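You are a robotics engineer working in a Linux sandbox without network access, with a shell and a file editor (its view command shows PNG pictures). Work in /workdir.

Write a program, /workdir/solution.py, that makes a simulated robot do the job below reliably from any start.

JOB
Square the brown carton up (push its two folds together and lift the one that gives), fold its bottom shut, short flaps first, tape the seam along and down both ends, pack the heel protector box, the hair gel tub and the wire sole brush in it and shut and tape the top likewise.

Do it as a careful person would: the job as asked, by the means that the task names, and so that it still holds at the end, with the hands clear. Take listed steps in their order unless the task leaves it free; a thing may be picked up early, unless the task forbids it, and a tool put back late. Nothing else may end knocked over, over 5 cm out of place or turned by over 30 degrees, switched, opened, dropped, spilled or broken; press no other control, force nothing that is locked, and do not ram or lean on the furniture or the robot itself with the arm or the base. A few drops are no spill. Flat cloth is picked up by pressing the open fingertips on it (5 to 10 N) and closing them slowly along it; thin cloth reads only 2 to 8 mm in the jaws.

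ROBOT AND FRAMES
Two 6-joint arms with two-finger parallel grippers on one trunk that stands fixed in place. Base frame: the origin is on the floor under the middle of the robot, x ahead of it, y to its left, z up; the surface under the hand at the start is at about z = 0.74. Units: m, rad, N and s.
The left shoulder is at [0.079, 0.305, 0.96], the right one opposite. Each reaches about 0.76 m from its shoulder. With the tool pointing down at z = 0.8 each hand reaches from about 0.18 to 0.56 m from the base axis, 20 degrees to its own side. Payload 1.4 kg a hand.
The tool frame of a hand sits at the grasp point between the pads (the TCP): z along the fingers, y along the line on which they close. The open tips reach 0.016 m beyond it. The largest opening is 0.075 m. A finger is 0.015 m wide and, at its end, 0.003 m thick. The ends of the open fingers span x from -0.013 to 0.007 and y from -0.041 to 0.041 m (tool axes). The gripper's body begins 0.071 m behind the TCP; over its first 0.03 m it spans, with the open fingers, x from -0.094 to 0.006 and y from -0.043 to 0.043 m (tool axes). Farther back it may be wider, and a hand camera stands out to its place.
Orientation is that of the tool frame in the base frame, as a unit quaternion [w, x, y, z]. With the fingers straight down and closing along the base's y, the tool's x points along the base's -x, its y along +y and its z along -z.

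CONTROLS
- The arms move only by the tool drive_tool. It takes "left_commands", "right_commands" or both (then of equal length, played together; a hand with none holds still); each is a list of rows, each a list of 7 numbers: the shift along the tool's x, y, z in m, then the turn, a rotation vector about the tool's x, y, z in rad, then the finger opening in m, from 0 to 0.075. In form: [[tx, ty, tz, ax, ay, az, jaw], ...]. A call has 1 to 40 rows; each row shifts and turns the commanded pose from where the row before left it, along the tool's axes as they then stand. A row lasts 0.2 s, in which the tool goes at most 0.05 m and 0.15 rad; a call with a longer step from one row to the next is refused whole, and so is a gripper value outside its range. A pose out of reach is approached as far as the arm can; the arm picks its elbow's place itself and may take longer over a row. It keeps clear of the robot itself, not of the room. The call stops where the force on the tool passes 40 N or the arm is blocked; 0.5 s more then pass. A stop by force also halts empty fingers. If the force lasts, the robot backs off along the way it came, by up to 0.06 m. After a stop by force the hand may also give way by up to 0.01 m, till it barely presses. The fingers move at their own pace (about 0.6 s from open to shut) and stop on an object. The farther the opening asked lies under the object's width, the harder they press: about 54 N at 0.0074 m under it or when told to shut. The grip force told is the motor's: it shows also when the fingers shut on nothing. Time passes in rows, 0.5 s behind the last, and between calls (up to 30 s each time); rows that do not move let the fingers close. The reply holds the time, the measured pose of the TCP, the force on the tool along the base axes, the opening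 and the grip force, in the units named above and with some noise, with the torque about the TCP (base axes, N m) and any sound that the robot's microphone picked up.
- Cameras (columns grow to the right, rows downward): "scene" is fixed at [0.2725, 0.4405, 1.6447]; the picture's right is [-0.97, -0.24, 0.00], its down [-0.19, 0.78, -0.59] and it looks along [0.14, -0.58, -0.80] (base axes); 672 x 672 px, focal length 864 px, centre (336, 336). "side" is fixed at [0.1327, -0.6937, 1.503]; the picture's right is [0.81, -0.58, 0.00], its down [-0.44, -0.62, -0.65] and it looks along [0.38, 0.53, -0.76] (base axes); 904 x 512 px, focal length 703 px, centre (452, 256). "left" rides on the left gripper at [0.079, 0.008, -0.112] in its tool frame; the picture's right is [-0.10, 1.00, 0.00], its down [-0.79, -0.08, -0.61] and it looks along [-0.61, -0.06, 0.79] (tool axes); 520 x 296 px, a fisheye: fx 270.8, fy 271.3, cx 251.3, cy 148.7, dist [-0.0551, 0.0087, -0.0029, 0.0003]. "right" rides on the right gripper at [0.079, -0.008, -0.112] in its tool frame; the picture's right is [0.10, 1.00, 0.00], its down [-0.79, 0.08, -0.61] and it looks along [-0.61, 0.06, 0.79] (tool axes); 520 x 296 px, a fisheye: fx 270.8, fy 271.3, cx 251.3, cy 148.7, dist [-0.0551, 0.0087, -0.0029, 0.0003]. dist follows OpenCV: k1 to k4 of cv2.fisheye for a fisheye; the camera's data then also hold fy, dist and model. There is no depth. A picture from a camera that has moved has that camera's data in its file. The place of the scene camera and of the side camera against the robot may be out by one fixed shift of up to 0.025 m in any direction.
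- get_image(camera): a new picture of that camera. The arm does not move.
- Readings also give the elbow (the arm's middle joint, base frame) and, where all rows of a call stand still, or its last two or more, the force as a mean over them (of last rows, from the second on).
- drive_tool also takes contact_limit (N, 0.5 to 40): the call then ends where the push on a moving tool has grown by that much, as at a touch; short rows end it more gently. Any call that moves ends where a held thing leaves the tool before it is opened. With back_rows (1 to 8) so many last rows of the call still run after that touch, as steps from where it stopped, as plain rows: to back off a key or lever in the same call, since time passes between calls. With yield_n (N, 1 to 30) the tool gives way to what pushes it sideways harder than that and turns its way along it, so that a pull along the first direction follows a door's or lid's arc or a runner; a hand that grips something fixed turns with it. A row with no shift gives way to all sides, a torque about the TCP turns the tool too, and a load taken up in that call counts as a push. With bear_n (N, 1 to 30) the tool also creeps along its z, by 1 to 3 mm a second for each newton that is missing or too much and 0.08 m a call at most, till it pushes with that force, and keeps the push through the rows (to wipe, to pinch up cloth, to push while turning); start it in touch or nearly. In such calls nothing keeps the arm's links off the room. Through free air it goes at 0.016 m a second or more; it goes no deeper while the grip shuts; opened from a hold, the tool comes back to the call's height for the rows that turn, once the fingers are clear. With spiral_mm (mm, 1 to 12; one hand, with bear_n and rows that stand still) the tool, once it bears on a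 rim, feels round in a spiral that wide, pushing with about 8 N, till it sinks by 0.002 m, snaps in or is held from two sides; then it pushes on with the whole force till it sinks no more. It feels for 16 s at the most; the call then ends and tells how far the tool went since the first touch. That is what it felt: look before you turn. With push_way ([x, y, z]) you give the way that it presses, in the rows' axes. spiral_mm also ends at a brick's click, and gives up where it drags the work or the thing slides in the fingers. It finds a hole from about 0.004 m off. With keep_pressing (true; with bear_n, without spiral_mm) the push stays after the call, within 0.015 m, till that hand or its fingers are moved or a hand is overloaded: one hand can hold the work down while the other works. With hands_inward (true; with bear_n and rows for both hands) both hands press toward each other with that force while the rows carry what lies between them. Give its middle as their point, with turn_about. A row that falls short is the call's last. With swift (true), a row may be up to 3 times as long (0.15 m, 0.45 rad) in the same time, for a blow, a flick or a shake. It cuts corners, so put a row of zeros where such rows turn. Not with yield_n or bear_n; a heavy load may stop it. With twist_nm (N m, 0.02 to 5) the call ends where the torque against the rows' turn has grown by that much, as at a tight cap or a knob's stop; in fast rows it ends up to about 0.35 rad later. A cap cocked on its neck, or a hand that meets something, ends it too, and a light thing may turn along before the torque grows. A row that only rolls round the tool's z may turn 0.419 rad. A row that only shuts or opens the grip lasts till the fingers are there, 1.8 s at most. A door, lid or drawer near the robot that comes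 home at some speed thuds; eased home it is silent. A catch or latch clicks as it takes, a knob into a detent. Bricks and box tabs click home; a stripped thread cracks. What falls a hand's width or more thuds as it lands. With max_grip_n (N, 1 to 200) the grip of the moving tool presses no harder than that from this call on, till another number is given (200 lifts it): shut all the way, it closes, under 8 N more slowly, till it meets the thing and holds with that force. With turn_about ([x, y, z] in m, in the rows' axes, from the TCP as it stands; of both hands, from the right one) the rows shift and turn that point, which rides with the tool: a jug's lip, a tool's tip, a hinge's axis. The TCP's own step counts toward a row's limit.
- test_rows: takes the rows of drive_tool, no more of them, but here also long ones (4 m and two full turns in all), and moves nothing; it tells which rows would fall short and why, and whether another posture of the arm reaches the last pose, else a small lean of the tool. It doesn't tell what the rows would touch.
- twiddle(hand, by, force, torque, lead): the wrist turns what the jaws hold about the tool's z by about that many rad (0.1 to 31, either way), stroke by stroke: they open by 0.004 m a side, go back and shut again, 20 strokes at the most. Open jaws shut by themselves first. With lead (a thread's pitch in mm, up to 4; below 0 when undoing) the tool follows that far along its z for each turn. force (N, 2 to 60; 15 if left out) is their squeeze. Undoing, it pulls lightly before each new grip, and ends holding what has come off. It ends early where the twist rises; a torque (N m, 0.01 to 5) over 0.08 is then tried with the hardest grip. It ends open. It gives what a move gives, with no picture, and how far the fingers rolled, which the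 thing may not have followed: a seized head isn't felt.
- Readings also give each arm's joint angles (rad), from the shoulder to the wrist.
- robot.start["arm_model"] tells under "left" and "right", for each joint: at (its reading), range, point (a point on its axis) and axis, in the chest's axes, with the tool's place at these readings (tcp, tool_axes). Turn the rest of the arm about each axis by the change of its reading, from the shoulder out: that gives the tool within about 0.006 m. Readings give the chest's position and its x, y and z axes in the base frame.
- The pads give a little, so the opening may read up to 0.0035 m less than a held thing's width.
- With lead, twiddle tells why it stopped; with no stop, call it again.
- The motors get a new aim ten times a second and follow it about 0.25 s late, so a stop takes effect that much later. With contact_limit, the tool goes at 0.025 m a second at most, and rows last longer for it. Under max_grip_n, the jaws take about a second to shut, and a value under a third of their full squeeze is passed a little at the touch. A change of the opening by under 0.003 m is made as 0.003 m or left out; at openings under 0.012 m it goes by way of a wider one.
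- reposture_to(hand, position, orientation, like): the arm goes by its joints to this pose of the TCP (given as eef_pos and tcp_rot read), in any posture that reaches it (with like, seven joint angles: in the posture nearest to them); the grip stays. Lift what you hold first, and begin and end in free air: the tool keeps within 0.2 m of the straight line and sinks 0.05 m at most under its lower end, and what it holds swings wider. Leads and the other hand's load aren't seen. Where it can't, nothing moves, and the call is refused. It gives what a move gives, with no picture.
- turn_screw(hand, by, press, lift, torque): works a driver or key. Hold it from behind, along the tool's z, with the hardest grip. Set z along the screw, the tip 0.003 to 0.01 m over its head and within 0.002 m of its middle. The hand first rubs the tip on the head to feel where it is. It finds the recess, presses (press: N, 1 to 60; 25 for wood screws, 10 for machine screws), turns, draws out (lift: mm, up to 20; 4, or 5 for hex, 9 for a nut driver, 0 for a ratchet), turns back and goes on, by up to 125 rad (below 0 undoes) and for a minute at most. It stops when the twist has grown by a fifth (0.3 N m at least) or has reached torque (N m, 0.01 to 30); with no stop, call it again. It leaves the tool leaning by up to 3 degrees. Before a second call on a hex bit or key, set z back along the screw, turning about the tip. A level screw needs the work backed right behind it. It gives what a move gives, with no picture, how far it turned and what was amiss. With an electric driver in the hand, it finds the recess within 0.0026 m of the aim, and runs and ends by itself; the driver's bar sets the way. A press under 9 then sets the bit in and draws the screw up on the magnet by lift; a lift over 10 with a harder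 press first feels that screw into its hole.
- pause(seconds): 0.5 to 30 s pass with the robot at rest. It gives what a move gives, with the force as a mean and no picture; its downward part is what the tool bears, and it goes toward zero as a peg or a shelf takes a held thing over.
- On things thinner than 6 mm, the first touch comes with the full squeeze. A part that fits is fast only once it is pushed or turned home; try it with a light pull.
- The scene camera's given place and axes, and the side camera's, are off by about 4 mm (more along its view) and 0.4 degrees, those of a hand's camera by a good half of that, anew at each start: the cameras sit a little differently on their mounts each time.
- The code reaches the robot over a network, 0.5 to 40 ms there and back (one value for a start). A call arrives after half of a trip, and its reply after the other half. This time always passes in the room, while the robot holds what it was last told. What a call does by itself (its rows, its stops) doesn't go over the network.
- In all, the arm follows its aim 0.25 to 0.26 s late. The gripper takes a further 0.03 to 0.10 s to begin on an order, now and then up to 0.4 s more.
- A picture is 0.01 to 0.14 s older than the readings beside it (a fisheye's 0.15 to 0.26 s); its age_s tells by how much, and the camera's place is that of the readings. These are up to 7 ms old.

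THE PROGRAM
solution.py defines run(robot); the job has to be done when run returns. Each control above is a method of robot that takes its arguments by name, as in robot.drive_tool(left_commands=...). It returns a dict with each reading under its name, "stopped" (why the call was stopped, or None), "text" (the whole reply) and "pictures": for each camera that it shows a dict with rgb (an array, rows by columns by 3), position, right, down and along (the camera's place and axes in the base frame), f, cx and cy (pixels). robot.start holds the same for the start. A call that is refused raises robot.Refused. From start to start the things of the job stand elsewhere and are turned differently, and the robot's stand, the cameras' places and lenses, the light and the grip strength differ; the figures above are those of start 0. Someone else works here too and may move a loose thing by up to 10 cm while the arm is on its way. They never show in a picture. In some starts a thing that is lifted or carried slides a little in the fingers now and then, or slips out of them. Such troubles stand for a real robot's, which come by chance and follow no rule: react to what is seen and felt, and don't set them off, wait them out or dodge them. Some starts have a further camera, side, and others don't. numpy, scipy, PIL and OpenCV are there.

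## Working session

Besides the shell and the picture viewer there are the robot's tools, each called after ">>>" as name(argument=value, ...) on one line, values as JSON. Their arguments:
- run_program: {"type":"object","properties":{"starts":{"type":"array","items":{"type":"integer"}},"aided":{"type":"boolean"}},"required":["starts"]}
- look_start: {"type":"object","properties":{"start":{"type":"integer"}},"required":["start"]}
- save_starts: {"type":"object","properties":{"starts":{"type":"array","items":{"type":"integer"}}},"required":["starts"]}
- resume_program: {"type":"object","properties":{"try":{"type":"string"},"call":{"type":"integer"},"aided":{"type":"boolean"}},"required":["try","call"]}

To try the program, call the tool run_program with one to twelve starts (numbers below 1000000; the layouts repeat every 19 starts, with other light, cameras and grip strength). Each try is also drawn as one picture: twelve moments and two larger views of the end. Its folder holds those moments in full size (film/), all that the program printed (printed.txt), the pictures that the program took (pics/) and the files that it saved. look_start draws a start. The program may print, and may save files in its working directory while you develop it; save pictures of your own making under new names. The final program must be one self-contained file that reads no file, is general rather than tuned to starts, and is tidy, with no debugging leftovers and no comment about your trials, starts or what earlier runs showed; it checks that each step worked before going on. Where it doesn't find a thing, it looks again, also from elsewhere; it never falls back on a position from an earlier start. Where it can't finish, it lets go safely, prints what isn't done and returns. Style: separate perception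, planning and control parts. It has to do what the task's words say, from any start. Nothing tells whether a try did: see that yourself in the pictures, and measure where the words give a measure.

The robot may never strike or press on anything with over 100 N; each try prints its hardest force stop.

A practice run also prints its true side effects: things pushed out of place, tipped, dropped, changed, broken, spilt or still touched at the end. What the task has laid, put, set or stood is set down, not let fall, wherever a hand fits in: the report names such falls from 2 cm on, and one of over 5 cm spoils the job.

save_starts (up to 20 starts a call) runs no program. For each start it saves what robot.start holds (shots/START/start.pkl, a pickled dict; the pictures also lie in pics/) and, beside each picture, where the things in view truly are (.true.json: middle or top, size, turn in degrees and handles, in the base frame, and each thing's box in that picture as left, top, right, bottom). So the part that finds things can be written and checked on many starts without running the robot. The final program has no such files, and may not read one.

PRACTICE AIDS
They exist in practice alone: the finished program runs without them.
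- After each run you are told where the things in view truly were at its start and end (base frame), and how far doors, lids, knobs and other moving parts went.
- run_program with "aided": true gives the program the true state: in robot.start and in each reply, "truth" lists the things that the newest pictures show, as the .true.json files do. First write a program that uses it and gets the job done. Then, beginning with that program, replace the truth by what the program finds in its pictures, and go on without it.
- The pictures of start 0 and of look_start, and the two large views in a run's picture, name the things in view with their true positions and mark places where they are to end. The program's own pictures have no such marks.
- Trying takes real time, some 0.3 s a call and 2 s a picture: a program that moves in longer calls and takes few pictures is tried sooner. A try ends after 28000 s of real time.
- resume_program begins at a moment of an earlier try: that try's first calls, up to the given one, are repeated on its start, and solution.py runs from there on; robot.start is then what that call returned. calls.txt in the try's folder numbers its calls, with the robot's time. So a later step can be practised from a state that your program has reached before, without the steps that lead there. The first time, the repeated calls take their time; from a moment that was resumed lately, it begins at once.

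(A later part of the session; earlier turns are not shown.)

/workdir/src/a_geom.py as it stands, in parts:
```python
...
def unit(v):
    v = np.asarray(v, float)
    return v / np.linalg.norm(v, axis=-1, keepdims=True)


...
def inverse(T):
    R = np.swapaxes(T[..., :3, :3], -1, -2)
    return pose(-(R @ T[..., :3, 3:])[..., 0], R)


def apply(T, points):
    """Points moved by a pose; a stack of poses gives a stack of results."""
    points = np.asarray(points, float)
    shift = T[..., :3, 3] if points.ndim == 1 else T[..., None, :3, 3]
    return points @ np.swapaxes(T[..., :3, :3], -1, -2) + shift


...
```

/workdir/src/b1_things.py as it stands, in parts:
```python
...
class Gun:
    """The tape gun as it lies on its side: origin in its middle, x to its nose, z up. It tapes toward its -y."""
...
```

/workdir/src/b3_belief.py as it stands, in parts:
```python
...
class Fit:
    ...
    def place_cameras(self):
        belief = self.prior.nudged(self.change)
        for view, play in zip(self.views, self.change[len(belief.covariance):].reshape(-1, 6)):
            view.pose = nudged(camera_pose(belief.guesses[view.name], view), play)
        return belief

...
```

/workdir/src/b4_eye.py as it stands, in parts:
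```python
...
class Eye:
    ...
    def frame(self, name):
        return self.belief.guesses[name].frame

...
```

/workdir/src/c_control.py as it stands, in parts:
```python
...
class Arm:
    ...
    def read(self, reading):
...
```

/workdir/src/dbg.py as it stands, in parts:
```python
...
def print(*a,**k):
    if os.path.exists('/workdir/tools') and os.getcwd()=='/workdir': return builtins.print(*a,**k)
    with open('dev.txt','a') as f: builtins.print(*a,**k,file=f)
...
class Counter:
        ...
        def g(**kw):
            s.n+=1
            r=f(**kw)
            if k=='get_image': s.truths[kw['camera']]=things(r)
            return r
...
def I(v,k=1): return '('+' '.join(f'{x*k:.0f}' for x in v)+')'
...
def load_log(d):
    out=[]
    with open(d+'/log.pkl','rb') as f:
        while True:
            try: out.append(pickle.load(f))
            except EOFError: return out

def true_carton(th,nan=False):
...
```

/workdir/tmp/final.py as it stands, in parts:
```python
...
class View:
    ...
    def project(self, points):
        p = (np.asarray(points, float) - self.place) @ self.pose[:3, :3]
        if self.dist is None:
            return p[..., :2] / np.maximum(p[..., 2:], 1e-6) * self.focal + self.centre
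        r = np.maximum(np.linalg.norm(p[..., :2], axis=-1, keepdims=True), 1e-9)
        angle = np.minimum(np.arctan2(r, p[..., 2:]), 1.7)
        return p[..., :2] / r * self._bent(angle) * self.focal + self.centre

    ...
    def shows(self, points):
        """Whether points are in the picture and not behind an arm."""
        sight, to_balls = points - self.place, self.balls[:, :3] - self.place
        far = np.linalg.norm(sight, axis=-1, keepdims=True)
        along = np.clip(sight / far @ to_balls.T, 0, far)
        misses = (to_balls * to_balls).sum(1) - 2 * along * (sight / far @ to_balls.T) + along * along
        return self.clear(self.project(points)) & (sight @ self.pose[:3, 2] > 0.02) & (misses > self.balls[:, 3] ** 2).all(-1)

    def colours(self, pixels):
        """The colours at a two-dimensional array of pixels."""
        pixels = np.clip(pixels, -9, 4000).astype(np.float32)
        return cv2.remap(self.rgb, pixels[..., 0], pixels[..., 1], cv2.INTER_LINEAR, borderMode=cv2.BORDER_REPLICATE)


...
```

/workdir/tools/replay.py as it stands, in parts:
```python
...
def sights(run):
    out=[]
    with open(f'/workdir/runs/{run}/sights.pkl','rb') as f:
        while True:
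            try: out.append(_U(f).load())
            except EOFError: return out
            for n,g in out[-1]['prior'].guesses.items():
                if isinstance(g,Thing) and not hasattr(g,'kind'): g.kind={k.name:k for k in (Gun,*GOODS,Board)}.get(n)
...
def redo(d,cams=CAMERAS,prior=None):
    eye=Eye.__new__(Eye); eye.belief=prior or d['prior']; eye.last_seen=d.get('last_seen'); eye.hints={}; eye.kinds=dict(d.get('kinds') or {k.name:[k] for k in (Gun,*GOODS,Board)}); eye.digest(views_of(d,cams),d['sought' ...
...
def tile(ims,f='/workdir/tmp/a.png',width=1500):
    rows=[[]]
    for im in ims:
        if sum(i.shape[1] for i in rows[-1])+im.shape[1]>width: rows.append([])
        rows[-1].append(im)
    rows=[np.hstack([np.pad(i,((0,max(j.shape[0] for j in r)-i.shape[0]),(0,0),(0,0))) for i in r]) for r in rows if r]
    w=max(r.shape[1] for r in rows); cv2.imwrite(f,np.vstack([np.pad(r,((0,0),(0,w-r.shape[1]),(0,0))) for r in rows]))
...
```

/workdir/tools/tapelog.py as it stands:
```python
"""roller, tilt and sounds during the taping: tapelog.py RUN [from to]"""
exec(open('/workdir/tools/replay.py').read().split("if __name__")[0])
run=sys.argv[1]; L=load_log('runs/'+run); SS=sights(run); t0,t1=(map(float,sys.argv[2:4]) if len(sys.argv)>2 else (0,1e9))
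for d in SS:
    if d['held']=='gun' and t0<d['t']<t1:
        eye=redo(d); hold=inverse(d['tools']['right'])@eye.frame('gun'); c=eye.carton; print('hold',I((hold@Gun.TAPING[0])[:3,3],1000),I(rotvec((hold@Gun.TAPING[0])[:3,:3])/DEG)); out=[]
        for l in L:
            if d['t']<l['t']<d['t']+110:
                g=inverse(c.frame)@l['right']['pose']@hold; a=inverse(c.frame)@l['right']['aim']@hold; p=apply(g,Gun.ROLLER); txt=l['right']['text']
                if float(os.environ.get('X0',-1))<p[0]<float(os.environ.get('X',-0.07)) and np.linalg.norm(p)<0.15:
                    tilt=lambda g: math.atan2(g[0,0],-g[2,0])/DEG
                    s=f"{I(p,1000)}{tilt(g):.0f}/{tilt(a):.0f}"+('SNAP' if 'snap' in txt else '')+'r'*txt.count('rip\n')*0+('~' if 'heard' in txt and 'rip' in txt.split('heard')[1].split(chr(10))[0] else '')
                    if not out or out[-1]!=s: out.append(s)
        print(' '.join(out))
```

>>> run_program(starts=[37,22,45,50], aided=true)

```text
start 37: the program ran to its end; ended at 550 s after 489 calls; force stops 0; side effects: none; picture: runs/105_start37/film.png
truly, at the start (base frame, m): brown carton middle [0.323, -0.25, 0.742], turned -86.0 degrees; heel protector box middle [0.449, 0.093, 0.764], turned 87.0 degrees; brown carton inside top [0.281, -0.253, 0.808], turned -86.0 degrees; hair gel tub middle [0.368, 0.036, 0.766], turned 84.0 degrees; wire sole brush middle [0.293, 0.084, 0.761], turned 81.0 degrees; brown carton back wall middle [0.332, -0.38, 0.75], turned to 178.0 degrees (shut 90.0, open 0.0); brown carton left wall middle [0.32, -0.215, 0.748], turned to 2.0 degrees (shut 90.0, open 0.0); brown carton back bottom flap middle [0.251, -0.386, 0.75], turned to 0.0 degrees (shut 90.0, open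 0.0); brown carton front bottom flap middle [0.242, -0.256, 0.742], turned to 0.0 degrees (shut 90.0, open 0.0); brown carton back top flap middle [0.413, -0.374, 0.75], turned to 0.0 degrees (shut 90.0, open 0.0); brown carton right wall middle [0.335, -0.415, 0.744], turned to 2.0 degrees (shut 90.0, open 0.0); brown carton left bottom flap middle [0.243, -0.221, 0.748], turned to 0.0 degrees (shut 90.0, open 0.0); brown carton front top flap middle [0.404, -0.244, 0.742], turned to 0.0 degrees (shut 90.0, open 0.0); brown carton left top flap middle [0.398, -0.21, 0.748], turned to 0.0 degrees (shut 90.0, open 0.0); brown carton right bottom flap middle [0.258, -0.42, 0.744], turned to -0.0 degrees (shut 90.0, open 0.0); brown carton right top flap middle [0.412, -0.409, 0.744], turned to -0.0 degrees (shut 90.0, open 0.0)
truly, at the end (base frame, m): brown carton middle [0.529, -0.183, 0.79], turned -55.0 degrees; heel protector box middle [0.449, 0.093, 0.764], turned 87.0 degrees; hair gel tub middle [0.368, 0.036, 0.766], turned 84.0 degrees; wire sole brush middle [0.293, 0.084, 0.761], turned 81.0 degrees; brown carton back top flap middle [0.42, -0.26, 0.871], turned to 1.0 degrees (shut 90.0, open 0.0); brown carton left top flap middle [0.415, -0.139, 0.867], turned to 0.0 degrees (shut 90.0, open 0.0); brown carton front top flap middle [0.53, -0.182, 0.871], turned to -3.6 degrees (shut 90.0, open 0.0); brown carton back wall middle [0.419, -0.261, 0.79], turned to 90.4 degrees (shut 90.0, open 0.0); brown carton right top flap middle [0.533, -0.305, 0.867], turned to -0.1 degrees (shut 90.0, open 0.0); brown carton left wall middle [0.415, -0.139, 0.79], turned to 89.6 degrees (shut 90.0, open 0.0); brown carton back bottom flap middle [0.447, -0.242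, 0.742], turned to 89.9 degrees (shut 90.0, open 0.0); brown carton right wall middle [0.532, -0.306, 0.79], turned to 89.6 degrees (shut 90.0, open 0.0); brown carton left bottom flap middle [0.435, -0.166, 0.746], turned to 89.7 degrees (shut 90.0, open 0.0); brown carton front bottom flap middle [0.501, -0.203, 0.742], turned to 90.0 degrees (shut 90.0, open 0.0); brown carton right bottom flap middle [0.513, -0.278, 0.746], turned to 89.6 degrees (shut 90.0, open 0.0); carton leaflet middle [0.726, -0.187, 0.873], turned -95.0 degrees
truly, parts that move: brown carton back wall turns from 90 (shut) to 0 (open) degrees: 178 at the start, 45 to 178 on the way, 90.4 at the end; brown carton left wall turns from 90 (shut) to 0 (open) degrees: 2 at the start, 2 to 135 on the way, 89.6 at the end; brown carton back bottom flap turns from 90 (shut) to 0 (open) degrees: 0 at the start, -21.2 to 90.4 on the way, 89.9 at the end; brown carton front bottom flap turns from 90 (shut) to 0 (open) degrees: 0 at the start, -1 to 90.4 on the way, 90 at the end; brown carton back top flap turns from 90 (shut) to 0 (open) degrees: 0 at the start, -0.3 to 1.6 on the way, 1 at the end; brown carton right wall turns from 90 (shut) to 0 (open) degrees: 2 at the start, 2 to 135 on the way, 89.6 at the end; brown carton left bottom flap turns from 90 (shut) to 0 (open) degrees: 0 at the start, -23.2 to 161.3 on the way, 89.7 at the end; brown carton front top flap turns from 90 (shut) to 0 (open) degrees: 0 at the start, -18.5 to 3.3 on the way, -3.6 at the end
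stopped at task 5

start 22: the program ran to its end; ended at 1160 s after 1034 calls; force stops 0; side effects: none; picture: runs/105_start22/film.png
truly, at the start (base frame, m): brown carton middle [0.327, -0.109, 0.742], turned -89.0 degrees; heel protector box middle [0.4, 0.227, 0.764], turned 126.0 degrees; brown carton inside top [0.285, -0.11, 0.808], turned -89.0 degrees; hair gel tub middle [0.372, 0.131, 0.766], turned 123.0 degrees; wire sole brush middle [0.284, 0.122, 0.761], turned 120.0 degrees; brown carton back wall middle [0.329, -0.239, 0.75], turned to 178.0 degrees (shut 90.0, open 0.0); brown carton back top flap middle [0.411, -0.237, 0.75], turned to 0.0 degrees (shut 90.0, open 0.0); brown carton front top flap middle [0.408, -0.107, 0.742], turned to 0.0 degrees (shut 90.0, open 0.0); brown carton left wall middle [0.326, -0.074, 0.748], turned to 2.0 degrees (shut 90.0, open 0.0); brown carton left top flap middle [0.404, -0.072, 0.748], turned to 0.0 degrees (shut 90.0, open 0.0); brown carton right wall middle [0.33, -0.274, 0.744], turned to 2.0 degrees (shut 90.0, open 0.0); brown carton right top flap middle [0.407, -0.272, 0.744], turned to -0.0 degrees (shut 90.0, open 0.0); brown carton back bottom flap middle [0.248, -0.24, 0.75], turned to 0.0 degrees (shut 90.0, open 0.0); goods board middle [0.353, 0.167, 0.744], turned 123.0 degrees; brown carton front bottom flap middle [0.246, -0.111, 0.742], turned to 0.0 degrees (shut 90.0, open 0.0); brown carton left bottom flap middle [0.249, -0.075, 0.748], turned to 0.0 degrees (shut 90.0, open 0.0)
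truly, at the end (base frame, m): brown carton middle [0.525, -0.182, 0.79], turned -55.0 degrees; red tape gun middle [0.408, -0.651, 0.769], turned 23.0 degrees; goods board middle [0.353, 0.167, 0.744], turned 123.0 degrees; brown carton back wall middle [0.416, -0.259, 0.791], turned to 90.2 degrees (shut 90.0, open 0.0); brown carton back top flap middle [0.443, -0.239, 0.839], turned to 89.7 degrees (shut 90.0, open 0.0); brown carton right top flap middle [0.51, -0.276, 0.835], turned to 89.6 degrees (shut 90.0, open 0.0); brown carton right wall middle [0.529, -0.304, 0.79], turned to 89.8 degrees (shut 90.0, open 0.0); white t-shirt middle [0.672, 0.32, 0.781], its own corners (two of the hem, then the upper outer ends) [[0.676, 0.4, 0.745], [0.695, 0.32, 0.745], [0.571, 0.303, 0.745], [0.743, 0.378, 0.747]], the middle of its top edge [0.612, 0.235, 0.746], 16% lying open; washing basket middle [0.66, 0.327, 0.785], turned 180.0 degrees; brown carton front top flap middle [0.498, -0.201, 0.838], turned to 90.0 degrees (shut 90.0, open 0.0)
truly, parts that move: brown carton back wall turns from 90 (shut) to 0 (open) degrees: 178 at the start, 45 to 178 on the way, 90.2 at the end; brown carton back top flap turns from 90 (shut) to 0 (open) degrees: 0 at the start, -0.3 to 90.3 on the way, 89.7 at the end; brown carton front top flap turns from 90 (shut) to 0 (open) degrees: 0 at the start, -16.7 to 90.3 on the way, 90 at the end; brown carton left wall turns from 90 (shut) to 0 (open) degrees: 2 at the start, 2 to 135 on the way, 89.8 at the end; brown carton left top flap turns from 90 (shut) to 0 (open) degrees: 0 at the start, -24.9 to 160.5 on the way, 89.6 at the end; brown carton right wall turns from 90 (shut) to 0 (open) degrees: 2 at the start, 2 to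 135 on the way, 89.8 at the end; brown carton right top flap turns from 90 (shut) to 0 (open) degrees: -0 at the start, -1.6 to 98.4 on the way, 89.6 at the end; brown carton back bottom flap turns from 90 (shut) to 0 (open) degrees: 0 at the start, -22.1 to 90.4 on the way, 89.7 at the end
stopped at task 8

start 45: the program ran to its end; ended at 535 s after 475 calls; force stops 0; side effects: none; picture: runs/105_start45/film.png
truly, at the start (base frame, m): brown carton middle [0.346, -0.212, 0.742], turned -65.0 degrees; heel protector box middle [0.439, 0.009, 0.764], turned 12.0 degrees; brown carton inside top [0.307, -0.23, 0.808], turned -65.0 degrees; hair gel tub middle [0.363, 0.072, 0.766], turned 9.0 degrees; wire sole brush middle [0.389, 0.157, 0.761], turned 6.0 degrees; brown carton left bottom flap middle [0.261, -0.213, 0.748], turned to 0.0 degrees (shut 90.0, open 0.0); brown carton front bottom flap middle [0.272, -0.247, 0.742], turned to 0.0 degrees (shut 90.0, open 0.0); brown carton left wall middle [0.331, -0.181, 0.748], turned to 2.0 degrees (shut 90.0, open 0.0); brown carton back bottom flap middle [0.327, -0.365, 0.75], turned to 0.0 degrees (shut 90.0, open 0.0); brown carton back wall middle [0.401, -0.33, 0.75], turned to 178.0 degrees (shut 90.0, open 0.0); brown carton right bottom flap middle [0.346, -0.395, 0.744], turned to -0.0 degrees (shut 90.0, open 0.0); brown carton left top flap middle [0.401, -0.148, 0.748], turned to 0.0 degrees (shut 90.0, open 0.0); brown carton front top flap middle [0.419, -0.178, 0.742], turned to 0.0 degrees (shut 90.0, open 0.0); brown carton back top flap middle [0.474, -0.296, 0.75], turned to 0.0 degrees (shut 90.0, open 0.0); red tape gun middle [0.379, -0.569, 0.769], turned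 -11.0 degrees; goods board middle [0.403, 0.076, 0.744], turned 9.0 degrees
truly, at the end (base frame, m): brown carton middle [0.527, -0.182, 0.79], turned -55.0 degrees; heel protector box middle [0.439, 0.009, 0.764], turned 12.0 degrees; hair gel tub middle [0.363, 0.072, 0.766], turned 9.0 degrees; wire sole brush middle [0.389, 0.157, 0.761], turned 6.0 degrees; brown carton back top flap middle [0.419, -0.259, 0.872], turned to 0.4 degrees (shut 90.0, open 0.0); brown carton left top flap middle [0.414, -0.138, 0.868], turned to 1.1 degrees (shut 90.0, open 0.0); brown carton front top flap middle [0.528, -0.181, 0.871], turned to -0.9 degrees (shut 90.0, open 0.0); brown carton right top flap middle [0.532, -0.303, 0.868], turned to -0.1 degrees (shut 90.0, open 0.0); brown carton back wall middle [0.418, -0.26, 0.791], turned to 90.3 degrees (shut 90.0, open 0.0); brown carton left wall middle [0.413, -0.138, 0.79], turned to 89.7 degrees (shut 90.0, open 0.0); brown carton right wall middle [0.531, -0.304, 0.79], turned to 89.7 degrees (shut 90.0, open 0.0); brown carton left bottom flap middle [0.432, -0.165, 0.746], turned to 89.6 degrees (shut 90.0, open 0.0); brown carton front bottom flap middle [0.499, -0.201, 0.742], turned to 89.8 degrees (shut 90.0, open 0.0); brown carton right bottom flap middle [0.512, -0.277, 0.746], turned to 89.6 degrees (shut 90.0, open 0.0); goods board middle [0.403, 0.076, 0.744], turned 9.0 degrees; carton leaflet middle [0.773, -0.251, 0.873], turned -86.0 degrees
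truly, parts that move: brown carton left bottom flap turns from 90 (shut) to 0 (open) degrees: 0 at the start, -23.3 to 155.8 on the way, 89.6 at the end; brown carton front bottom flap turns from 90 (shut) to 0 (open) degrees: 0 at the start, -0.7 to 90.3 on the way, 89.8 at the end; brown carton left wall turns from 90 (shut) to 0 (open) degrees: 2 at the start, 2 to 135 on the way, 89.7 at the end; brown carton back bottom flap turns from 90 (shut) to 0 (open) degrees: 0 at the start, -19.9 to 90.4 on the way, 89.6 at the end; brown carton back wall turns from 90 (shut) to 0 (open) degrees: 178 at the start, 45 to 178 on the way, 90.3 at the end; brown carton right bottom flap turns from 90 (shut) to 0 (open) degrees: -0 at the start, -2.2 to 99.3 on the way, 89.6 at the end; brown carton left top flap turns from 90 (shut) to 0 (open) degrees: 0 at the start, 0 to 2.6 on the way, 1.1 at the end; brown carton front top flap turns from 90 (shut) to 0 (open) degrees: 0 at the start, -12.7 to 2.2 on the way, -0.9 at the end
stopped at task 5

start 50: the program ran to its end; ended at 955 s after 862 calls; force stops 0; side effects: none; picture: runs/105_start50/film.png
truly, at the start (base frame, m): brown carton middle [0.475, -0.248, 0.742], turned -103.0 degrees; heel protector box middle [0.478, 0.128, 0.764], turned 171.0 degrees; brown carton inside top [0.434, -0.239, 0.808], turned -103.0 degrees; hair gel tub middle [0.526, 0.041, 0.766], turned 168.0 degrees; wire sole brush middle [0.47, -0.028, 0.761], turned 165.0 degrees; brown carton front bottom flap middle [0.396, -0.23, 0.742], turned to 0.0 degrees (shut 90.0, open 0.0); brown carton left bottom flap middle [0.408, -0.196, 0.748], turned to 0.0 degrees (shut 90.0, open 0.0); brown carton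 back bottom flap middle [0.366, -0.356, 0.75], turned to 0.0 degrees (shut 90.0, open 0.0); brown carton left wall middle [0.483, -0.214, 0.748], turned to 2.0 degrees (shut 90.0, open 0.0); brown carton back wall middle [0.445, -0.375, 0.75], turned to 178.0 degrees (shut 90.0, open 0.0); goods board middle [0.487, 0.052, 0.744], turned 168.0 degrees; brown carton left top flap middle [0.558, -0.232, 0.748], turned to 0.0 degrees (shut 90.0, open 0.0); brown carton front top flap middle [0.554, -0.267, 0.742], turned to 0.0 degrees (shut 90.0, open 0.0); brown carton back top flap middle [0.524, -0.394, 0.75], turned to 0.0 degrees (shut 90.0, open 0.0)
truly, at the end (base frame, m): brown carton middle [0.526, -0.178, 0.79], turned -55.0 degrees; brown carton back wall middle [0.417, -0.257, 0.79], turned to 90.5 degrees (shut 90.0, open 0.0); brown carton back top flap middle [0.444, -0.237, 0.838], turned to 89.9 degrees (shut 90.0, open 0.0); red tape gun middle [0.575, -0.591, 0.769], turned 8.0 degrees; brown carton right wall middle [0.53, -0.301, 0.79], turned to 89.5 degrees (shut 90.0, open 0.0); goods board middle [0.487, 0.052, 0.744], turned 168.0 degrees; brown carton front top flap middle [0.499, -0.198, 0.838], turned to 89.8 degrees (shut 90.0, open 0.0); brown carton left top flap middle [0.432, -0.161, 0.834], turned to 89.6 degrees (shut 90.0, open 0.0)
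truly, parts that move: brown carton front bottom flap turns from 90 (shut) to 0 (open) degrees: 0 at the start, -1.7 to 90.4 on the way, 89.8 at the end; brown carton left bottom flap turns from 90 (shut) to 0 (open) degrees: 0 at the start, -23.4 to 156.5 on the way, 89.6 at the end; brown carton back bottom flap turns from 90 (shut) to 0 (open) degrees: 0 at the start, -22.1 to 90.4 on the way, 90 at the end; brown carton left wall turns from 90 (shut) to 0 (open) degrees: 2 at the start, 2 to 135 on the way, 89.5 at the end; brown carton back wall turns from 90 (shut) to 0 (open) degrees: 178 at the start, 45 to 178 on the way, 90.5 at the end; brown carton left top flap turns from 90 (shut) to 0 (open) degrees: 0 at the start, -23.6 to 156.3 on the way, 89.6 at the end; brown carton front top flap turns from 90 (shut) to 0 (open) degrees: 0 at the start, -13.2 to 89.8 on the way, 89.8 at the end; brown carton back top flap turns from 90 (shut) to 0 (open) degrees: 0 at the start, -0.2 to 90.1 on the way, 89.9 at the end
LEFT []
```

```bash
cd /workdir; for s in 37 22 45 50; do echo == $s; grep -n "did not work\|@t\|at grasp" runs/105_start$s/dev.txt | cut -c1-150; done
```

```text
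== 37
3:at grasp (0 -0 -0) [  0.48 386.  ]
21:<t254.3 c240>    @t254.3 shut>fold_long_flap>take_long_flap>reach>approach the hands cannot get there
26:<t323.7 c295> at grasp (0 -0 -0) [  0.5 342. ]
47:   @t539.4 pack>relay>first_plan no hand can take the heel protector box
48:A step did not work: no hand can take the heel protector box
49:   @t539.4 pack>relay>first_plan no hand can take the heel protector box
51:<t550.4 c489>    @t550.4 pack>relay>first_plan no hand can take the heel protector box
52:A step did not work: no hand can take the heel protector box
53:   @t550.4 pack>relay>first_plan no hand can take the heel protector box
== 22
3:at grasp (1 -1 0) [  0.6 227. ]
25:at grasp (2 1 0) [  0.55 165.  ]
45:at grasp (-0 0 0) [  0.61 130.  ]
48:<t506.9 c454> at grasp (-0 -0 -0) [  0.76 125.  ]
55:at grasp (-0 0 -0) [  0.56 122.  ]
63:at grasp (-0 0 -0) [  0.59 174.  ]
79:<t760.0 c693> at grasp (1 1 0) [  0.53 166.  ]
90:at grasp (1 1 0) [  0.51 170.  ]
101:at grasp (1 1 0) [  0.53 172.  ]
107:A step did not work: out of reach
108:   @t1097.5 shut>tape>draw_gun>creep>_logged>follow 
111:   @t1136.2 shut>tape the carton cannot be taped where it stands
112:A step did not work: no hand can push the carton on
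113:   @t1141.9 nudge>first_plan no hand can push the carton on
116:   @t1153.7 shut>tape the carton cannot be taped where it stands
117:A step did not work: no hand can push the carton on
118:   @t1159.5 nudge>first_plan no hand can push the carton on
== 45
6:at grasp (-0 -1 -0) [  0.55 234.  ]
11:<t88.3 c79> A step did not work: no fold gives
12:   @t110.5 square_up>squeeze 
28:<t314.9 c286> at grasp (0 -0 0) [  0.37 202.  ]
47:   @t524.5 pack>relay>first_plan no hand can take the heel protector box
48:A step did not work: no hand can take the heel protector box
49:   @t524.5 pack>relay>first_plan no hand can take the heel protector box
51:<t535.2 c475>    @t535.2 pack>relay>first_plan no hand can take the heel protector box
52:A step did not work: no hand can take the heel protector box
53:   @t535.2 pack>relay>first_plan no hand can take the heel protector box
== 50
2:at grasp (-0 -0 -0) [  0.49 407.  ]
22:at grasp (0 0 -0) [  0.58 349.  ]
43:at grasp (0 -0 -0) [  0.62 124.  ]
46:<t530.2 c470> at grasp (-0 0 -0) [ 0.74 90.  ]
52:at grasp (0 -0 -0) [  0.63 147.  ]
59:at grasp (-0 -1 -0) [  0.49 258.  ]
74:<t785.8 c714> at grasp (0 -0 0) [  0.57 355.  ]
86:at grasp (1 0 0) [  0.5 368. ]
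```

```bash
cd /workdir && sed -n '76,120p' runs/105_start22/dev.txt | cut -c1-200; echo; sed -n '72,100p' runs/105_start50/dev.txt | cut -c1-200; sed -n 440,591p src/b9_plans.py
```

```text
[creased] c(473 -218 790) yaw-54 z(1 0 100) sk0 +(17 -8 88 0)
<t695.0 c635> [trapped] c(474 -219 790) yaw-54 z(1 1 100) sk0 +(85 -8 88 38)
<t738.0 c674> [rolled] c(474 -222 790) yaw-54 z(1 0 100) sk0 +(85 38 88 37)
<t760.0 c693> at grasp (1 1 0) [  0.53 166.  ]
took gun 0.0218
[clamp] c(474 -222 790) yaw-54 z(0 1 100) sk0 +(90 89 90 89)
  EYE@805 C(-1 2 0)1 sk0 (0 -2 9 2)[0.48 954] gun(-1 -1 -1)-6[0.48 243]
held ('(-1 1 0)', '(-3 2 -3)')
  <snap, rip>felt (-0 -0 4)
felt (-0 -0 1)
felt (-4 6 0)
felt (-0 1 0)
  <snap>[taped] c(476 -226 790) yaw-53 z(0 -1 100) sk0 +(90 0 0 0)
<t886.7 c797> tints [0.81, 0.8, 0.83, 0.61, None]
at grasp (1 1 0) [  0.51 170.  ]
took gun 0.0218
[clamp] c(476 -225 790) yaw-53  sk0 +(90 90 90 90)
  EYE@940 gun(-2 -1 -1)-7[0.47 245]
held ('(-2 0 0)', '(-2 2 -3)')
  <snap, rip, snap, rip>felt (-0 -0 4)
felt (-0 -0 1)
  <row 9 (left hand): the arm was blocked (hand on something outside)>felt (-1 1 0)
felt (-0 0 0)
  <snap>[taped] c(471 -221 790) yaw-55 z(0 -1 100) sk0 +(90 0 0 0)
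<t1026.6 c910> tints [0.81, 0.79, 0.82, 0.53, 0.62]
at grasp (1 1 0) [  0.53 172.  ]
took gun 0.0218
[clamp] c(470 -220 790) yaw-55  sk0 +(90 90 90 90)
  EYE@1088 gun(-2 0 -1)-8[0.49 252]
held ('(-2 -0 -0)', '(-1 2 -2)')
!!MARGIN right -3.677
A step did not work: out of reach
   @t1097.5 shut>tape>draw_gun>creep>_logged>follow 
[again] c(470 -220 790) yaw-55 z(1 0 100) sk0 +(90 90 90 90)
<t1130.5 c994> tints [None, None, None, 0.63, 0.69]
   @t1136.2 shut>tape the carton cannot be taped where it stands
A step did not work: no hand can push the carton on
   @t1141.9 nudge>first_plan no hand can push the carton on
[again] c(470 -220 790) yaw-55 z(1 0 100) sk0 +(90 90 90 90)
<t1147.8 c1018> tints [None, None, None, 0.65, 0.69]
   @t1153.7 shut>tape the carton cannot be taped where it stands
A step did not work: no hand can push the carton on
   @t1159.5 nudge>first_plan no hand can push the carton on

<t723.2 c658> [trapped] c(471 -221 790) yaw-55 z(0 0 -100) sk0 +(90 0 0 0)
<t764.4 c696> [rolled] c(475 -223 790) yaw-54 z(0 0 -100) sk0 +(90 90 90 90)
<t785.8 c714> at grasp (0 -0 0) [  0.57 355.  ]
took gun 0.0219
[clamp] c(475 -222 790) yaw-54 z(0 0 -100) sk0 +(0 0 0 0)
  EYE@831 gun(-1 -3 -3)61[0.50 347]
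held ('(-2 -1 -2)', '(0 -0 1)')
felt (-0 -0 5)
felt (0 0 -2)
felt (-3 4 0)
felt (-0 0 0)
  <snap, rip>  <snap>[taped] ?
<t913.8 c817> tints [0.75, 0.76, 0.79, 0.65, 0.58]
<t925.9 c830> Done: shutting and taping the top
at grasp (1 0 0) [  0.5 368. ]
took gun 0.0219
<t949.4 c858> Done: putting the tape gun back
CLAMPING = [(0.075, OPEN), (0.035, OPEN), (0.025, 0.058), (0.014, 0.038), (0.005, 0.027), (-0.002, 0.027)]  # height, opening


def plan_clamp(arm, carton, blocks):
    """A path for open fingers that come down on both long flaps and draw together as these shut."""
    u, f = carton.frame[:3, 0], carton.frame[:3, 1]
    turns = turns_about(f)
    shut = around(blocks, carton.folded(dict.fromkeys(range(4), 90 * DEG)), ALL)
    seam = apply(carton.frame, (-0.06, 0, Carton.HINGE[1] + Carton.CARD))
    stages = [Stage(touching(seam + Z * height, Z, turns), shut) for height, _ in CLAMPING]
    stages.append(Stage(stages[-1].poses, shut, -Z * 14))
    path = choose(arm, stages, 0.06, 2 * np.abs(turns[:, :, 2] @ u - 0.65))
    return path and path[:-1]


# =============================================================================
# Planning: taping
# =============================================================================

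_END, _TOP = Carton.LENGTH / 2 + Carton.CARD + Gun.RADIUS, Carton.HINGE[1] + Carton.CARD + Gun.RADIUS
# The roller's x and z on the carton, the gun's tilt in degrees, and its push along x and downward.
# The tape tears where it spans more than about 0.05 m without being pressed on.
UP_AND_ON = [(_END + 0.03, 0, 0, 0, 0), (_END, 0, 0, 0, 0), *((_END - 0.005, z, 0, -5, 0) for z in (0, 0.016, 0.032, 0.044)),
             (_END - 0.005, _TOP - 0.005, 0, -2, 0), (0.082, _TOP + 0.001, 7, 0, 0), (0.076, _TOP, 9, 0, 6),
             *((x, _TOP, 12, 0, 8) for x in (0.065, 0.04, 0.01))]
ALONG = [(x, _TOP, tilt, 0, 8) for x, tilt in ((-0.015, 22), (-0.04, 33), (-0.06, 44), (-0.08, 55))]
OVER = [(-0.097, _TOP, 58, 0, 5), (-0.115, _TOP - 0.002, 60, 0, 1), (-_END - 0.01, 0.04, 62, 0, 0), (-_END - 0.006, 0.024, 62, 0, 0)]
DOWN = [(-_END, z, 62, 5, 0) for z in (0.024, 0.014, 0.005)]
CUTTING = [(-_END, 0.005, tilt, 2, 0) for tilt in (52, 44, 36, 28, 20)]


def plan_taping(carton, hold, moments):
    """The path of the hand for some moments of the taping; hold is the gun's frame in the hand's."""
    u = carton.frame[:3, 0]
    path = []
    for x, z, tilt, along, down in moments:
        turn = rot(np.cross(u, Z) * tilt * DEG) @ np.column_stack([-Z, u, np.cross(u, Z)])
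        path.append((pose(apply(carton.frame, (x, 0, z)) - turn @ Gun.ROLLER, turn) @ inverse(hold), u * along - Z * down))
    return path


def can_tape(arm, carton, hold):
    """Whether the hand reaches all of the way."""
    return min(arm.margin(*stage) for stage in plan_taping(carton, hold, UP_AND_ON + ALONG + OVER + DOWN + CUTTING[:-1])) > 0.03


def plan_steady(arm, carton, blocks, claim):
    """A path for a fingertip that presses the shut carton on the table, beside the tape."""
    spot, turns = each([(x, y, Carton.HINGE[1] + Carton.CARD) for x in (-0.03, 0, 0.03, 0.06) for y in (0, 0.035)], TURNS[::2])
    space = around(blocks, carton, ALL, claim)
    stages = [Stage(touching(apply(carton.frame, spot) + Z * h, Z, turns), space, -Z * push) for h, push in ((0.03, 0), (0, 0), (0, 13))]
    return choose(arm, stages, SHUT, 1.5 * (1 + turns[:, 2, 2]), 0.004)


SHUTTING_PLACES = vec(0.44, -0.21, -56 * DEG), vec(0.47, -0.22, -55 * DEG)  # x, y and yaw for the bottom and for the top


def can_shut(left, right, carton, blocks):
    """Whether the hands can do all that has to be done at the open end of the carton where it stands."""
    creased = carton.folded({LEFT: 85 * DEG})
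    if not (can_tape(right, carton, inverse(Gun.TAPING[0])) and plan_clamp(left, carton, blocks)
            and plan_roll(left, creased.folded({NEAR: SPRUNG}), FAR, blocks)):
        return False
    roll, brace = plan_roll(left, creased, NEAR, blocks), plan_brace(left, right, carton, carton.frame, blocks)
    return bool(roll and brace and plan_crease(left, carton.folded({LEFT: -12 * DEG, RIGHT: BRACING}), LEFT, blocks,
                                               *(right.claim([stage], 0.004) for stage in brace[right][8:10]))
                and plan_tuck(right, creased, blocks, left.claim(roll[2:3], 0.004), left.claim(roll[3:], 0.016))
                and all(plan_stow(right, carton, good) for good in GOODS if carton.taped))


def shutting_place(left, right, sealed, blocks):
    """The place nearest to the best one where the carton can be shut once so many of its ends are sealed."""
    carton, best = Carton(np.eye(4)), SHUTTING_PLACES[sealed]
    carton = carton.with_tape().flipped() if sealed else carton
    changes = [vec(x, y, yaw * DEG) for x in (0, 0.015, -0.015, 0.03) for y in (0, -0.02, 0.02) for yaw in (0, 5, -5)]
    places = [best + change for change in sorted(changes, key=lambda change: np.linalg.norm(change * (1, 1, 0.2)))]
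    return next((place for place in places if can_shut(left, right, carton.standing(*place), blocks)), best)


# =============================================================================
# Planning: taking things and setting them down
# =============================================================================

STOWING_TILT = 12
SAFE_FROM_EDGE = 0.365  # nearer to the robot than this there may be no table


def taking(grips, space):
    """The stages in which a thing is taken at one of the tool poses and lifted."""
    return [Stage(T, space) for T in (grips @ pose(-Z * 0.07), grips, shifted(grips, Z * 0.04))]


def plan_transfer(arm, grips, start, goal, space, jaw, cost=0.0):
    """The stages of taking a thing by one of the grips, followed by those of the same grip at the goal."""
    return choose(arm, taking(start @ grips, space) + taking(goal @ grips, space), jaw, cost, 0.002)


def good_grips(point, tilts, leans=(0,)):
    """Grips across a good at a point, with the hand's camera toward its +x and raised by the tilts (degrees)."""
    turns = np.array([rot(X * lean * DEG) @ hand(math.pi) @ rot(Y * tilt * DEG) for tilt in tilts for lean in leans])
    return pose(point - turns @ TIP, turns)


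def plan_stow(arm, carton, good):
    """A path that lowers a good to its slot in the carton.

    The hand only just fits between the short flaps: tilted, with its camera over the one that is nearer to the slot.
    """
    yaws, end = np.arange(-8, 9, 2) * DEG, np.sign(good.slot[0])
    floor = Carton.CARD - Carton.HINGE[1] + good.grip[2]
    space = around([], carton, [(side, -1) for side in range(4)])
    entering = [((0.05 * end, y, floor + height), lean * DEG) for y, height, lean in ((0.004, 0.19, 16), (0.008, 0.135, 10), (0.005, 0.09, 4))]
    moments = entering + [((*good.slot, floor + height), good.lean) for height in (0.045, 0.03, 0.018, 0.008, 0)]
    stages = [Stage(carton.frame @ pose(place, rot(X * lean) @ rot(np.outer(yaws + math.pi * (end < 0), Z)))
                    @ good_grips(np.zeros(3), [STOWING_TILT]), space) for place, lean in moments]
    return choose(arm, stages, good.size[1], 8 * np.abs(yaws), -0.02)


def fetching_grips(good):
    """The grips by which a good can be stowed, and what speaks against each."""
    grips = good_grips(good.grip, STOWING_TILT + np.array([-6, 0, 6]), (-12, -6, 0, 6, 12))
    cost = 5 * np.abs(grips[:, 2, 0] - math.sin(STOWING_TILT * DEG)) + 5 * np.abs(grips[:, 2, 1])
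    return (good.alike[:, None] @ grips).reshape(-1, 4, 4), np.tile(cost, len(good.alike))


def plan_fetch(arm, good, frame, space):
    grips, cost = fetching_grips(good)
    return choose(arm, taking(frame @ grips, space), good.jaw, cost, 0.002)


def plan_relay(giver, taker, good, frame, board, blocks, carton):
    """A transfer by which one hand puts a good down within reach of the other."""
    places = np.array([pose((x, y, TABLE), rot(Z * yaw)) for x in np.arange(0.31, 0.53, 0.03) for y in np.arange(-0.09, 0.2, 0.03)
                       for yaw in np.arange(0, 360, 20) * DEG])
    outline = np.array([(x, y, 0.004, 0) for x in (-0.5, -0.25, 0, 0.25, 0.5) for y in (-0.5, 0.5)]) * (*good.size[:2], 1, 1)
    on_board = (np.abs(placed(inverse(board.frame) @ places, outline)[..., :2]) < board.half[:2] - 0.006).all((1, 2))
    places[on_board, 2, 3] += 2 * board.half[2]
    clear = [Obstacles(these).distances(placed(places, outline)).min((1, 2)) for these in ([*blocks, *carton.panels().values()], [board])]
    places = places[(clear[0] > 0.025) & (on_board | (clear[1] > 0.015) & (places[:, 0, 3] > SAFE_FROM_EDGE))]
    space = around(blocks, carton, floors=[board])
    grips, cost = fetching_grips(good)
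    poses = places[:, None] @ grips[cost < 0.01][::max(1, len(good.alike) // 4)]
    margin = np.min([taker.kin.margin(stage.poses) for stage in taking(poses, space)], 0)
    roomy = space.room(taker.body, taker.held(good.jaw), taker.kin.joints(poses)) > 0.002
    margin = np.where(roomy, margin, 0).max(1)
    places, margin = places[margin > 0.2], margin[margin > 0.2]
    grips = (good.alike[::max(1, len(good.alike) // 8), None] @ good_grips(good.grip * Z, range(-40, 41, 10), range(-20, 21, 10))).reshape(-1, 4, 4)
    grips = grips[np.min([giver.kin.margin(stage.poses) for stage in taking(frame @ grips, space)], 0) > 0.05]
    which, grips = each(range(len(places)), grips)
    which = which.astype(int)
    cost = 2 + 2 * grips[:, 2, 2] + 3 * np.abs(grips[:, 2, 1]) - 3 * np.minimum(margin[which], 0.4)
    return plan_transfer(giver, grips, frame, places[which], space, good.jaw, cost) if len(which) else None
```

```bash
cd /workdir && grep -n "place\|MARGIN" runs/105_start22/dev.txt | cut -c1-150; X0=0.05 X=0.2 python3 tools/tapelog.py 105_start22 | cut -c1-900;  X0=0.05 X=0.2 python3 tools/tapelog.py 105_start50 | cut -c1-900; cat tools/state.py | cut -c1-200
```

```text
10:place (440 -210 -56)
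41:<t452.2 c402> place (470 -220 -55)
106:!!MARGIN right -3.677
hold (2 0 -3) (-3 -3 -0)
(140 -3 -3)-0/0 (143 1 1)-0/0 (114 -0 1)0/0 (107 -1 3)-0/0~ (106 -2 12)-0/0 (106 -2 16)-0/0~ (105 -0 32)-0/0 (104 -0 44)-0/0~ (98 -1 63)-1/0 (78 1 71)8/7 (79 0 67)8/7 (76 -3 62)9/9~ (70 -3 61)13/12 (68 -2 60)13/12
hold (2 -4 -3) (-3 -2 1)
(147 2 3)1/0 (115 -3 -1)0/0 (107 -0 -0)-0/0~ (107 -1 13)-0/0SNAP~ (107 -1 31)0/0 (107 -1 44)0/0~ (96 2 63)-1/0 (77 -1 66)8/7 (79 -1 65)8/7 (77 -0 61)8/9~ (71 -3 60)13/12 (69 -2 60)13/12
hold (0 -4 -3) (-2 -2 1)
(147 3 2)0/0 (113 0 -0)0/0 (108 0 1)-0/0~ (106 -2 11)-0/0SNAP~ (104 -2 13)-0/0 (103 -1 32)0/0~ (101 -1 42)-0/0 (92 1 62)-1/0 (78 -0 69)9/7 (81 1 68)8/7 (75 -2 61)9/9~ (70 -3 60)13/12~ (69 -2 60)13/12
hold (-1 -1 -2) (-1 -1 1)

hold (-1 -1 -1) (-0 -0 -0)
(144 1 2)0/0 (117 -0 1)1/0 (110 0 3)1/0~ (107 -2 10)0/0 (107 -2 13)-0/0 (106 -0 32)0/0~ (104 -1 42)-0/0~ (98 1 62)-0/0 (75 2 68)8/7 (79 -1 66)8/7 (75 -5 57)9/9~ (70 -4 56)13/12 (67 -2 56)13/12
hold (-2 1 1) (1 0 -1)
(143 2 2)1/1 (121 1 1)2/1 (110 1 2)1/1~ (109 1 12)1/1~ (109 -0 31)1/1 (108 -1 42)1/1 (73 -5 62)-5/1~ (75 5 64)-1/1 (89 15 83)13/8 (82 6 69)9/8 (75 -2 60)9/10~ (68 -5 59)14/13 (66 -4 59)13/13
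exec(open('/workdir/tools/layouts.py').read().split("if __name__")[0])
import time
class Rb: start=start(0)
def state(t):
    """job as at the mark whose time is t (newest such)"""
    f=max((f for f in glob.glob('/workdir/states/*.pkl') if abs(float(os.path.basename(f).split('_')[0])-t)<0.051),key=os.path.getmtime)
    d=pload(f); rig=Rig(Rb); MEM.clear(); MEM.update(d['mem'])
    for a,v in zip(rig.arms,d['arms']): a.__dict__.update(v); a.kin=a.body.kin=a.flaws.kin; a.pose=a.aim.copy(); a.width=a.jaw
    eye=DevEye(rig); j=Job(rig,eye); CTX.update(rig=rig,eye=eye,job=j); j.__dict__.update(MEM.get('job',{})); return j
_choose=choose
VERB=[0]
def choose(arm,stages,jaw,cost=0.0,least=0.0):
    p=_choose(arm,stages,jaw,cost,least)
    if p is None and VERB[0]: print(arm.side); why(arm,stages,jaw,1)
    return p
```

```bash
cd /workdir && cat > tmp/upon.py <<'EOF'
exec(open('/workdir/tools/replay.py').read().split("if __name__")[0])
run=sys.argv[1]; L=load_log('runs/'+run); SS=sights(run); t0,t1=map(float,sys.argv[2:4])
for d in SS:
    if d['held']=='gun' and t0<d['t']<t1:
        eye=redo(d); hold=inverse(d['tools']['right'])@eye.frame('gun'); c=eye.carton; print('look at',d['t'])
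        for l in L:
            if d['t']-4<l['t']<d['t']+float(sys.argv[4]):
                r=l['right']; g=inverse(c.frame)@r['pose']@hold; p=apply(g,Gun.ROLLER); txt=r['text']
                tc=true_carton(l['truth']); tg=l['truth'].get('red tape gun')
                print(l['t'],I(p,1000),'ax'+I(g[:3,2],100),'F'+I(c.frame[:3,:3].T@r['F']),'C',I(apply(inverse(c.frame),tc.frame[:3,3]),1000) if tc else None,'G',I(apply(inverse(c.frame),np.array(tg['centre']))-g[:3,3],1000) if tg else None,re.findall('heard:.*',txt))
EOF
python3 tmp/upon.py 105_start22 790 820 16; python3 tmp/upon.py 105_start22 300 400 16;  python3 tmp/upon.py 100_start24 770 800 22
```

```text
look at 805.1
802.6 (135 -3 -1) ax(4 -100 -2) F(5 1 -3) C (1 0 0) G (-2 2 0) []
803.4 (136 -0 2) ax(5 -100 -2) F(6 3 -5) C (1 0 0) G (-2 2 0) []
804.1 (137 0 3) ax(5 -100 -2) F(-1 -1 -5) C (1 0 0) G (-2 2 1) []
806.9 (147 2 3) ax(1 -100 0) F(4 2 -4) C (1 0 0) G (-2 3 -0) []
808.2 (115 -3 -1) ax(0 -100 1) F(2 2 -4) C (1 0 0) G (-2 2 0) []
810.1 (107 -0 -0) ax(-0 -100 0) F(5 1 -1) C (-1 0 0) G (1 2 2) ['heard: rip']
811.0 (107 -1 13) ax(-0 -100 1) F(4 -0 -8) C (-1 0 0) G (1 2 1) ['heard: snap, rip']
811.9 (107 -1 31) ax(-0 -100 1) F(4 -2 -8) C (-2 0 0) G (1 2 1) []
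812.8 (107 -1 44) ax(-0 -100 1) F(5 -1 -8) C (-2 0 0) G (1 1 0) ['heard: rip']
814.1 (96 2 63) ax(1 -100 -1) F(0 -0 -7) C (-2 0 0) G (-2 2 0) []
815.7 (77 -1 66) ax(-1 -100 0) F(3 3 -3) C (-2 0 0) G (-2 2 -1) []
816.4 (79 -1 65) ax(-1 -100 0) F(-3 -1 -5) C (-2 0 0) G (-4 4 0) []
818.1 (77 -0 61) ax(-1 -100 1) F(3 3 1) C (-2 0 0) G (-1 4 2) ['heard: rip']
819.4 (71 -3 60) ax(-1 -100 1) F(2 0 4) C (-2 0 -0) G (-1 4 2) []
820.2 (69 -2 60) ax(-1 -100 1) F(2 1 3) C (-2 0 -0) G (-0 3 2) []
look at 319.8
318.1 (133 2 -1) ax(4 -100 -4) F(3 2 -3) C (1 0 0) G (1 3 1) []
318.8 (136 3 3) ax(5 -100 -5) F(2 -0 -4) C (1 0 0) G (1 3 0) []
322.4 (140 -3 -3) ax(0 -100 1) F(-6 -3 -7) C (1 0 0) G (2 3 0) []
323.1 (143 1 1) ax(-0 -100 0) F(-4 -2 -6) C (1 0 0) G (1 3 0) []
324.2 (114 -0 1) ax(1 -100 1) F(3 1 -3) C (1 0 0) G (2 4 -0) []
325.9 (107 -1 3) ax(1 -100 0) F(2 -3 -6) C (-0 -0 1) G (5 3 1) ['heard: rip']
326.8 (106 -2 12) ax(-0 -100 2) F(6 0 -6) C (-1 -1 1) G (4 3 0) []
327.6 (106 -2 16) ax(0 -100 1) F(4 -1 -5) C (-1 -1 1) G (4 2 1) ['heard: rip']
328.5 (105 -0 32) ax(-0 -100 1) F(1 -3 -8) C (-2 -1 2) G (4 2 1) []
329.4 (104 -0 44) ax(-0 -100 1) F(4 -1 -6) C (-2 -1 2) G (5 3 0) ['heard: rip']
330.7 (98 -1 63) ax(-0 -100 0) F(0 -0 -6) C (-2 -1 2) G (3 3 -0) []
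332.2 (78 1 71) ax(-0 -100 -1) F(2 2 -2) C (-2 -1 1) G (2 3 -1) []
333.0 (79 0 67) ax(-0 -100 -0) F(-1 -1 -6) C (-2 -1 1) G (1 4 0) []
334.7 (76 -3 62) ax(-1 -100 2) F(3 1 3) C (-2 -2 0) G (1 3 2) ['heard: rip']
look at 784.0
781.6 (142 39 -3) ax(5 -100 -8) F(-2 -1 -4) C (2 3 2) G (-1 5 2) []
782.3 (143 44 3) ax(7 -99 -10) F(-2 -3 -5) C (2 3 2) G (1 4 3) []
783.0 (143 43 3) ax(7 -99 -10) F(-0 1 -6) C (2 3 2) G (-0 4 2) []
786.2 (144 3 3) ax(1 -100 -1) F(-0 1 -4) C (2 3 2) G (-1 8 1) []
787.0 (145 -2 2) ax(0 -100 -0) F(5 2 -2) C (2 3 2) G (-1 8 2) []
788.1 (117 -5 -0) ax(-0 -100 1) F(3 3 -3) C (2 3 2) G (1 6 1) []
790.0 (109 -2 0) ax(0 -100 -0) F(5 -1 -4) C (1 3 2) G (5 5 3) ['heard: rip']
791.0 (109 -2 12) ax(-0 -100 0) F(6 -2 -5) C (1 3 2) G (4 4 3) ['heard: snap, rip']
792.1 (108 -2 32) ax(-0 -100 0) F(5 -1 -6) C (1 3 2) G (4 5 2) ['heard: rip']
793.0 (108 -2 43) ax(-0 -100 1) F(4 0 -6) C (1 3 2) G (4 5 3) []
794.5 (97 -0 62) ax(0 -100 -0) F(-3 -3 -7) C (1 3 2) G (2 5 2) []
796.1 (80 -3 68) ax(-2 -100 -1) F(7 3 -2) C (1 3 2) G (2 2 -2) []
797.8 (77 -2 63) ax(-1 -100 -0) F(3 1 2) C (1 3 2) G (2 3 0) ['heard: rip']
799.1 (69 -6 63) ax(-1 -100 1) F(0 1 4) C (1 3 2) G (3 2 1) []
799.9 (68 -6 63) ax(-1 -100 1) F(1 -1 4) C (1 3 2) G (3 2 1) []
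801.0 (41 -1 62) ax(-0 -100 0) F(0 0 4) C (1 3 2) G (3 2 2) ['heard: rip']
802.3 (9 -1 62) ax(-0 -100 0) F(3 1 3) C (1 3 2) G (3 3 2) ['heard: rip']
804.6 (8 -1 62) ax(-0 -100 -0) F(1 1 2) C (0 3 2) G (3 3 2) []
```

```bash
cd /workdir && cat > tmp/legs.py <<'EOF'
exec(open('/workdir/tools/replay.py').read().split("if __name__")[0])
# rectified pictures of the end walls
run=sys.argv[1]; ims=[]
for d in sights(run):
    if not any(abs(d['t']-float(t))<30 for t in sys.argv[2:]): continue
    eye=redo(d); c=eye.carton; eye.fit.place_cameras()
    for v in eye.fit.views:
        for e in (1,-1):
            n=c.frame[:3,0]*e; mid=apply(c.frame,(e*0.1036,0,0)); s=v.place-mid
            if unit(s)@n>0.35 and v.shows(mid[None])[0] and v.stance is not None and np.linalg.norm(s)<0.45:
                P=np.array([[apply(c.frame,(e*0.1036,y*e,z)) for y in np.arange(-0.07,0.07,0.0007)] for z in np.arange(0.055,-0.055,-0.0007)])
                im=np.clip(v.colours(v.project(P.reshape(-1,3)).reshape(*P.shape[:2],2))[:,:,::-1]*1.3,0,255).astype(np.uint8).copy()
                cv2.putText(im,f"{d['t']:.0f}{v.name[0]}{'R' if e>0 else 'L'}",(2,12),0,0.45,(255,255,255),1); cv2.line(im,(0,79),(8,79),(0,255,0)); ims.append(im)
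tile(ims[:14],width=1420); print(len(ims))
EOF
python3 tmp/legs.py 105_start22 400 890 1030
```

```text
3
```

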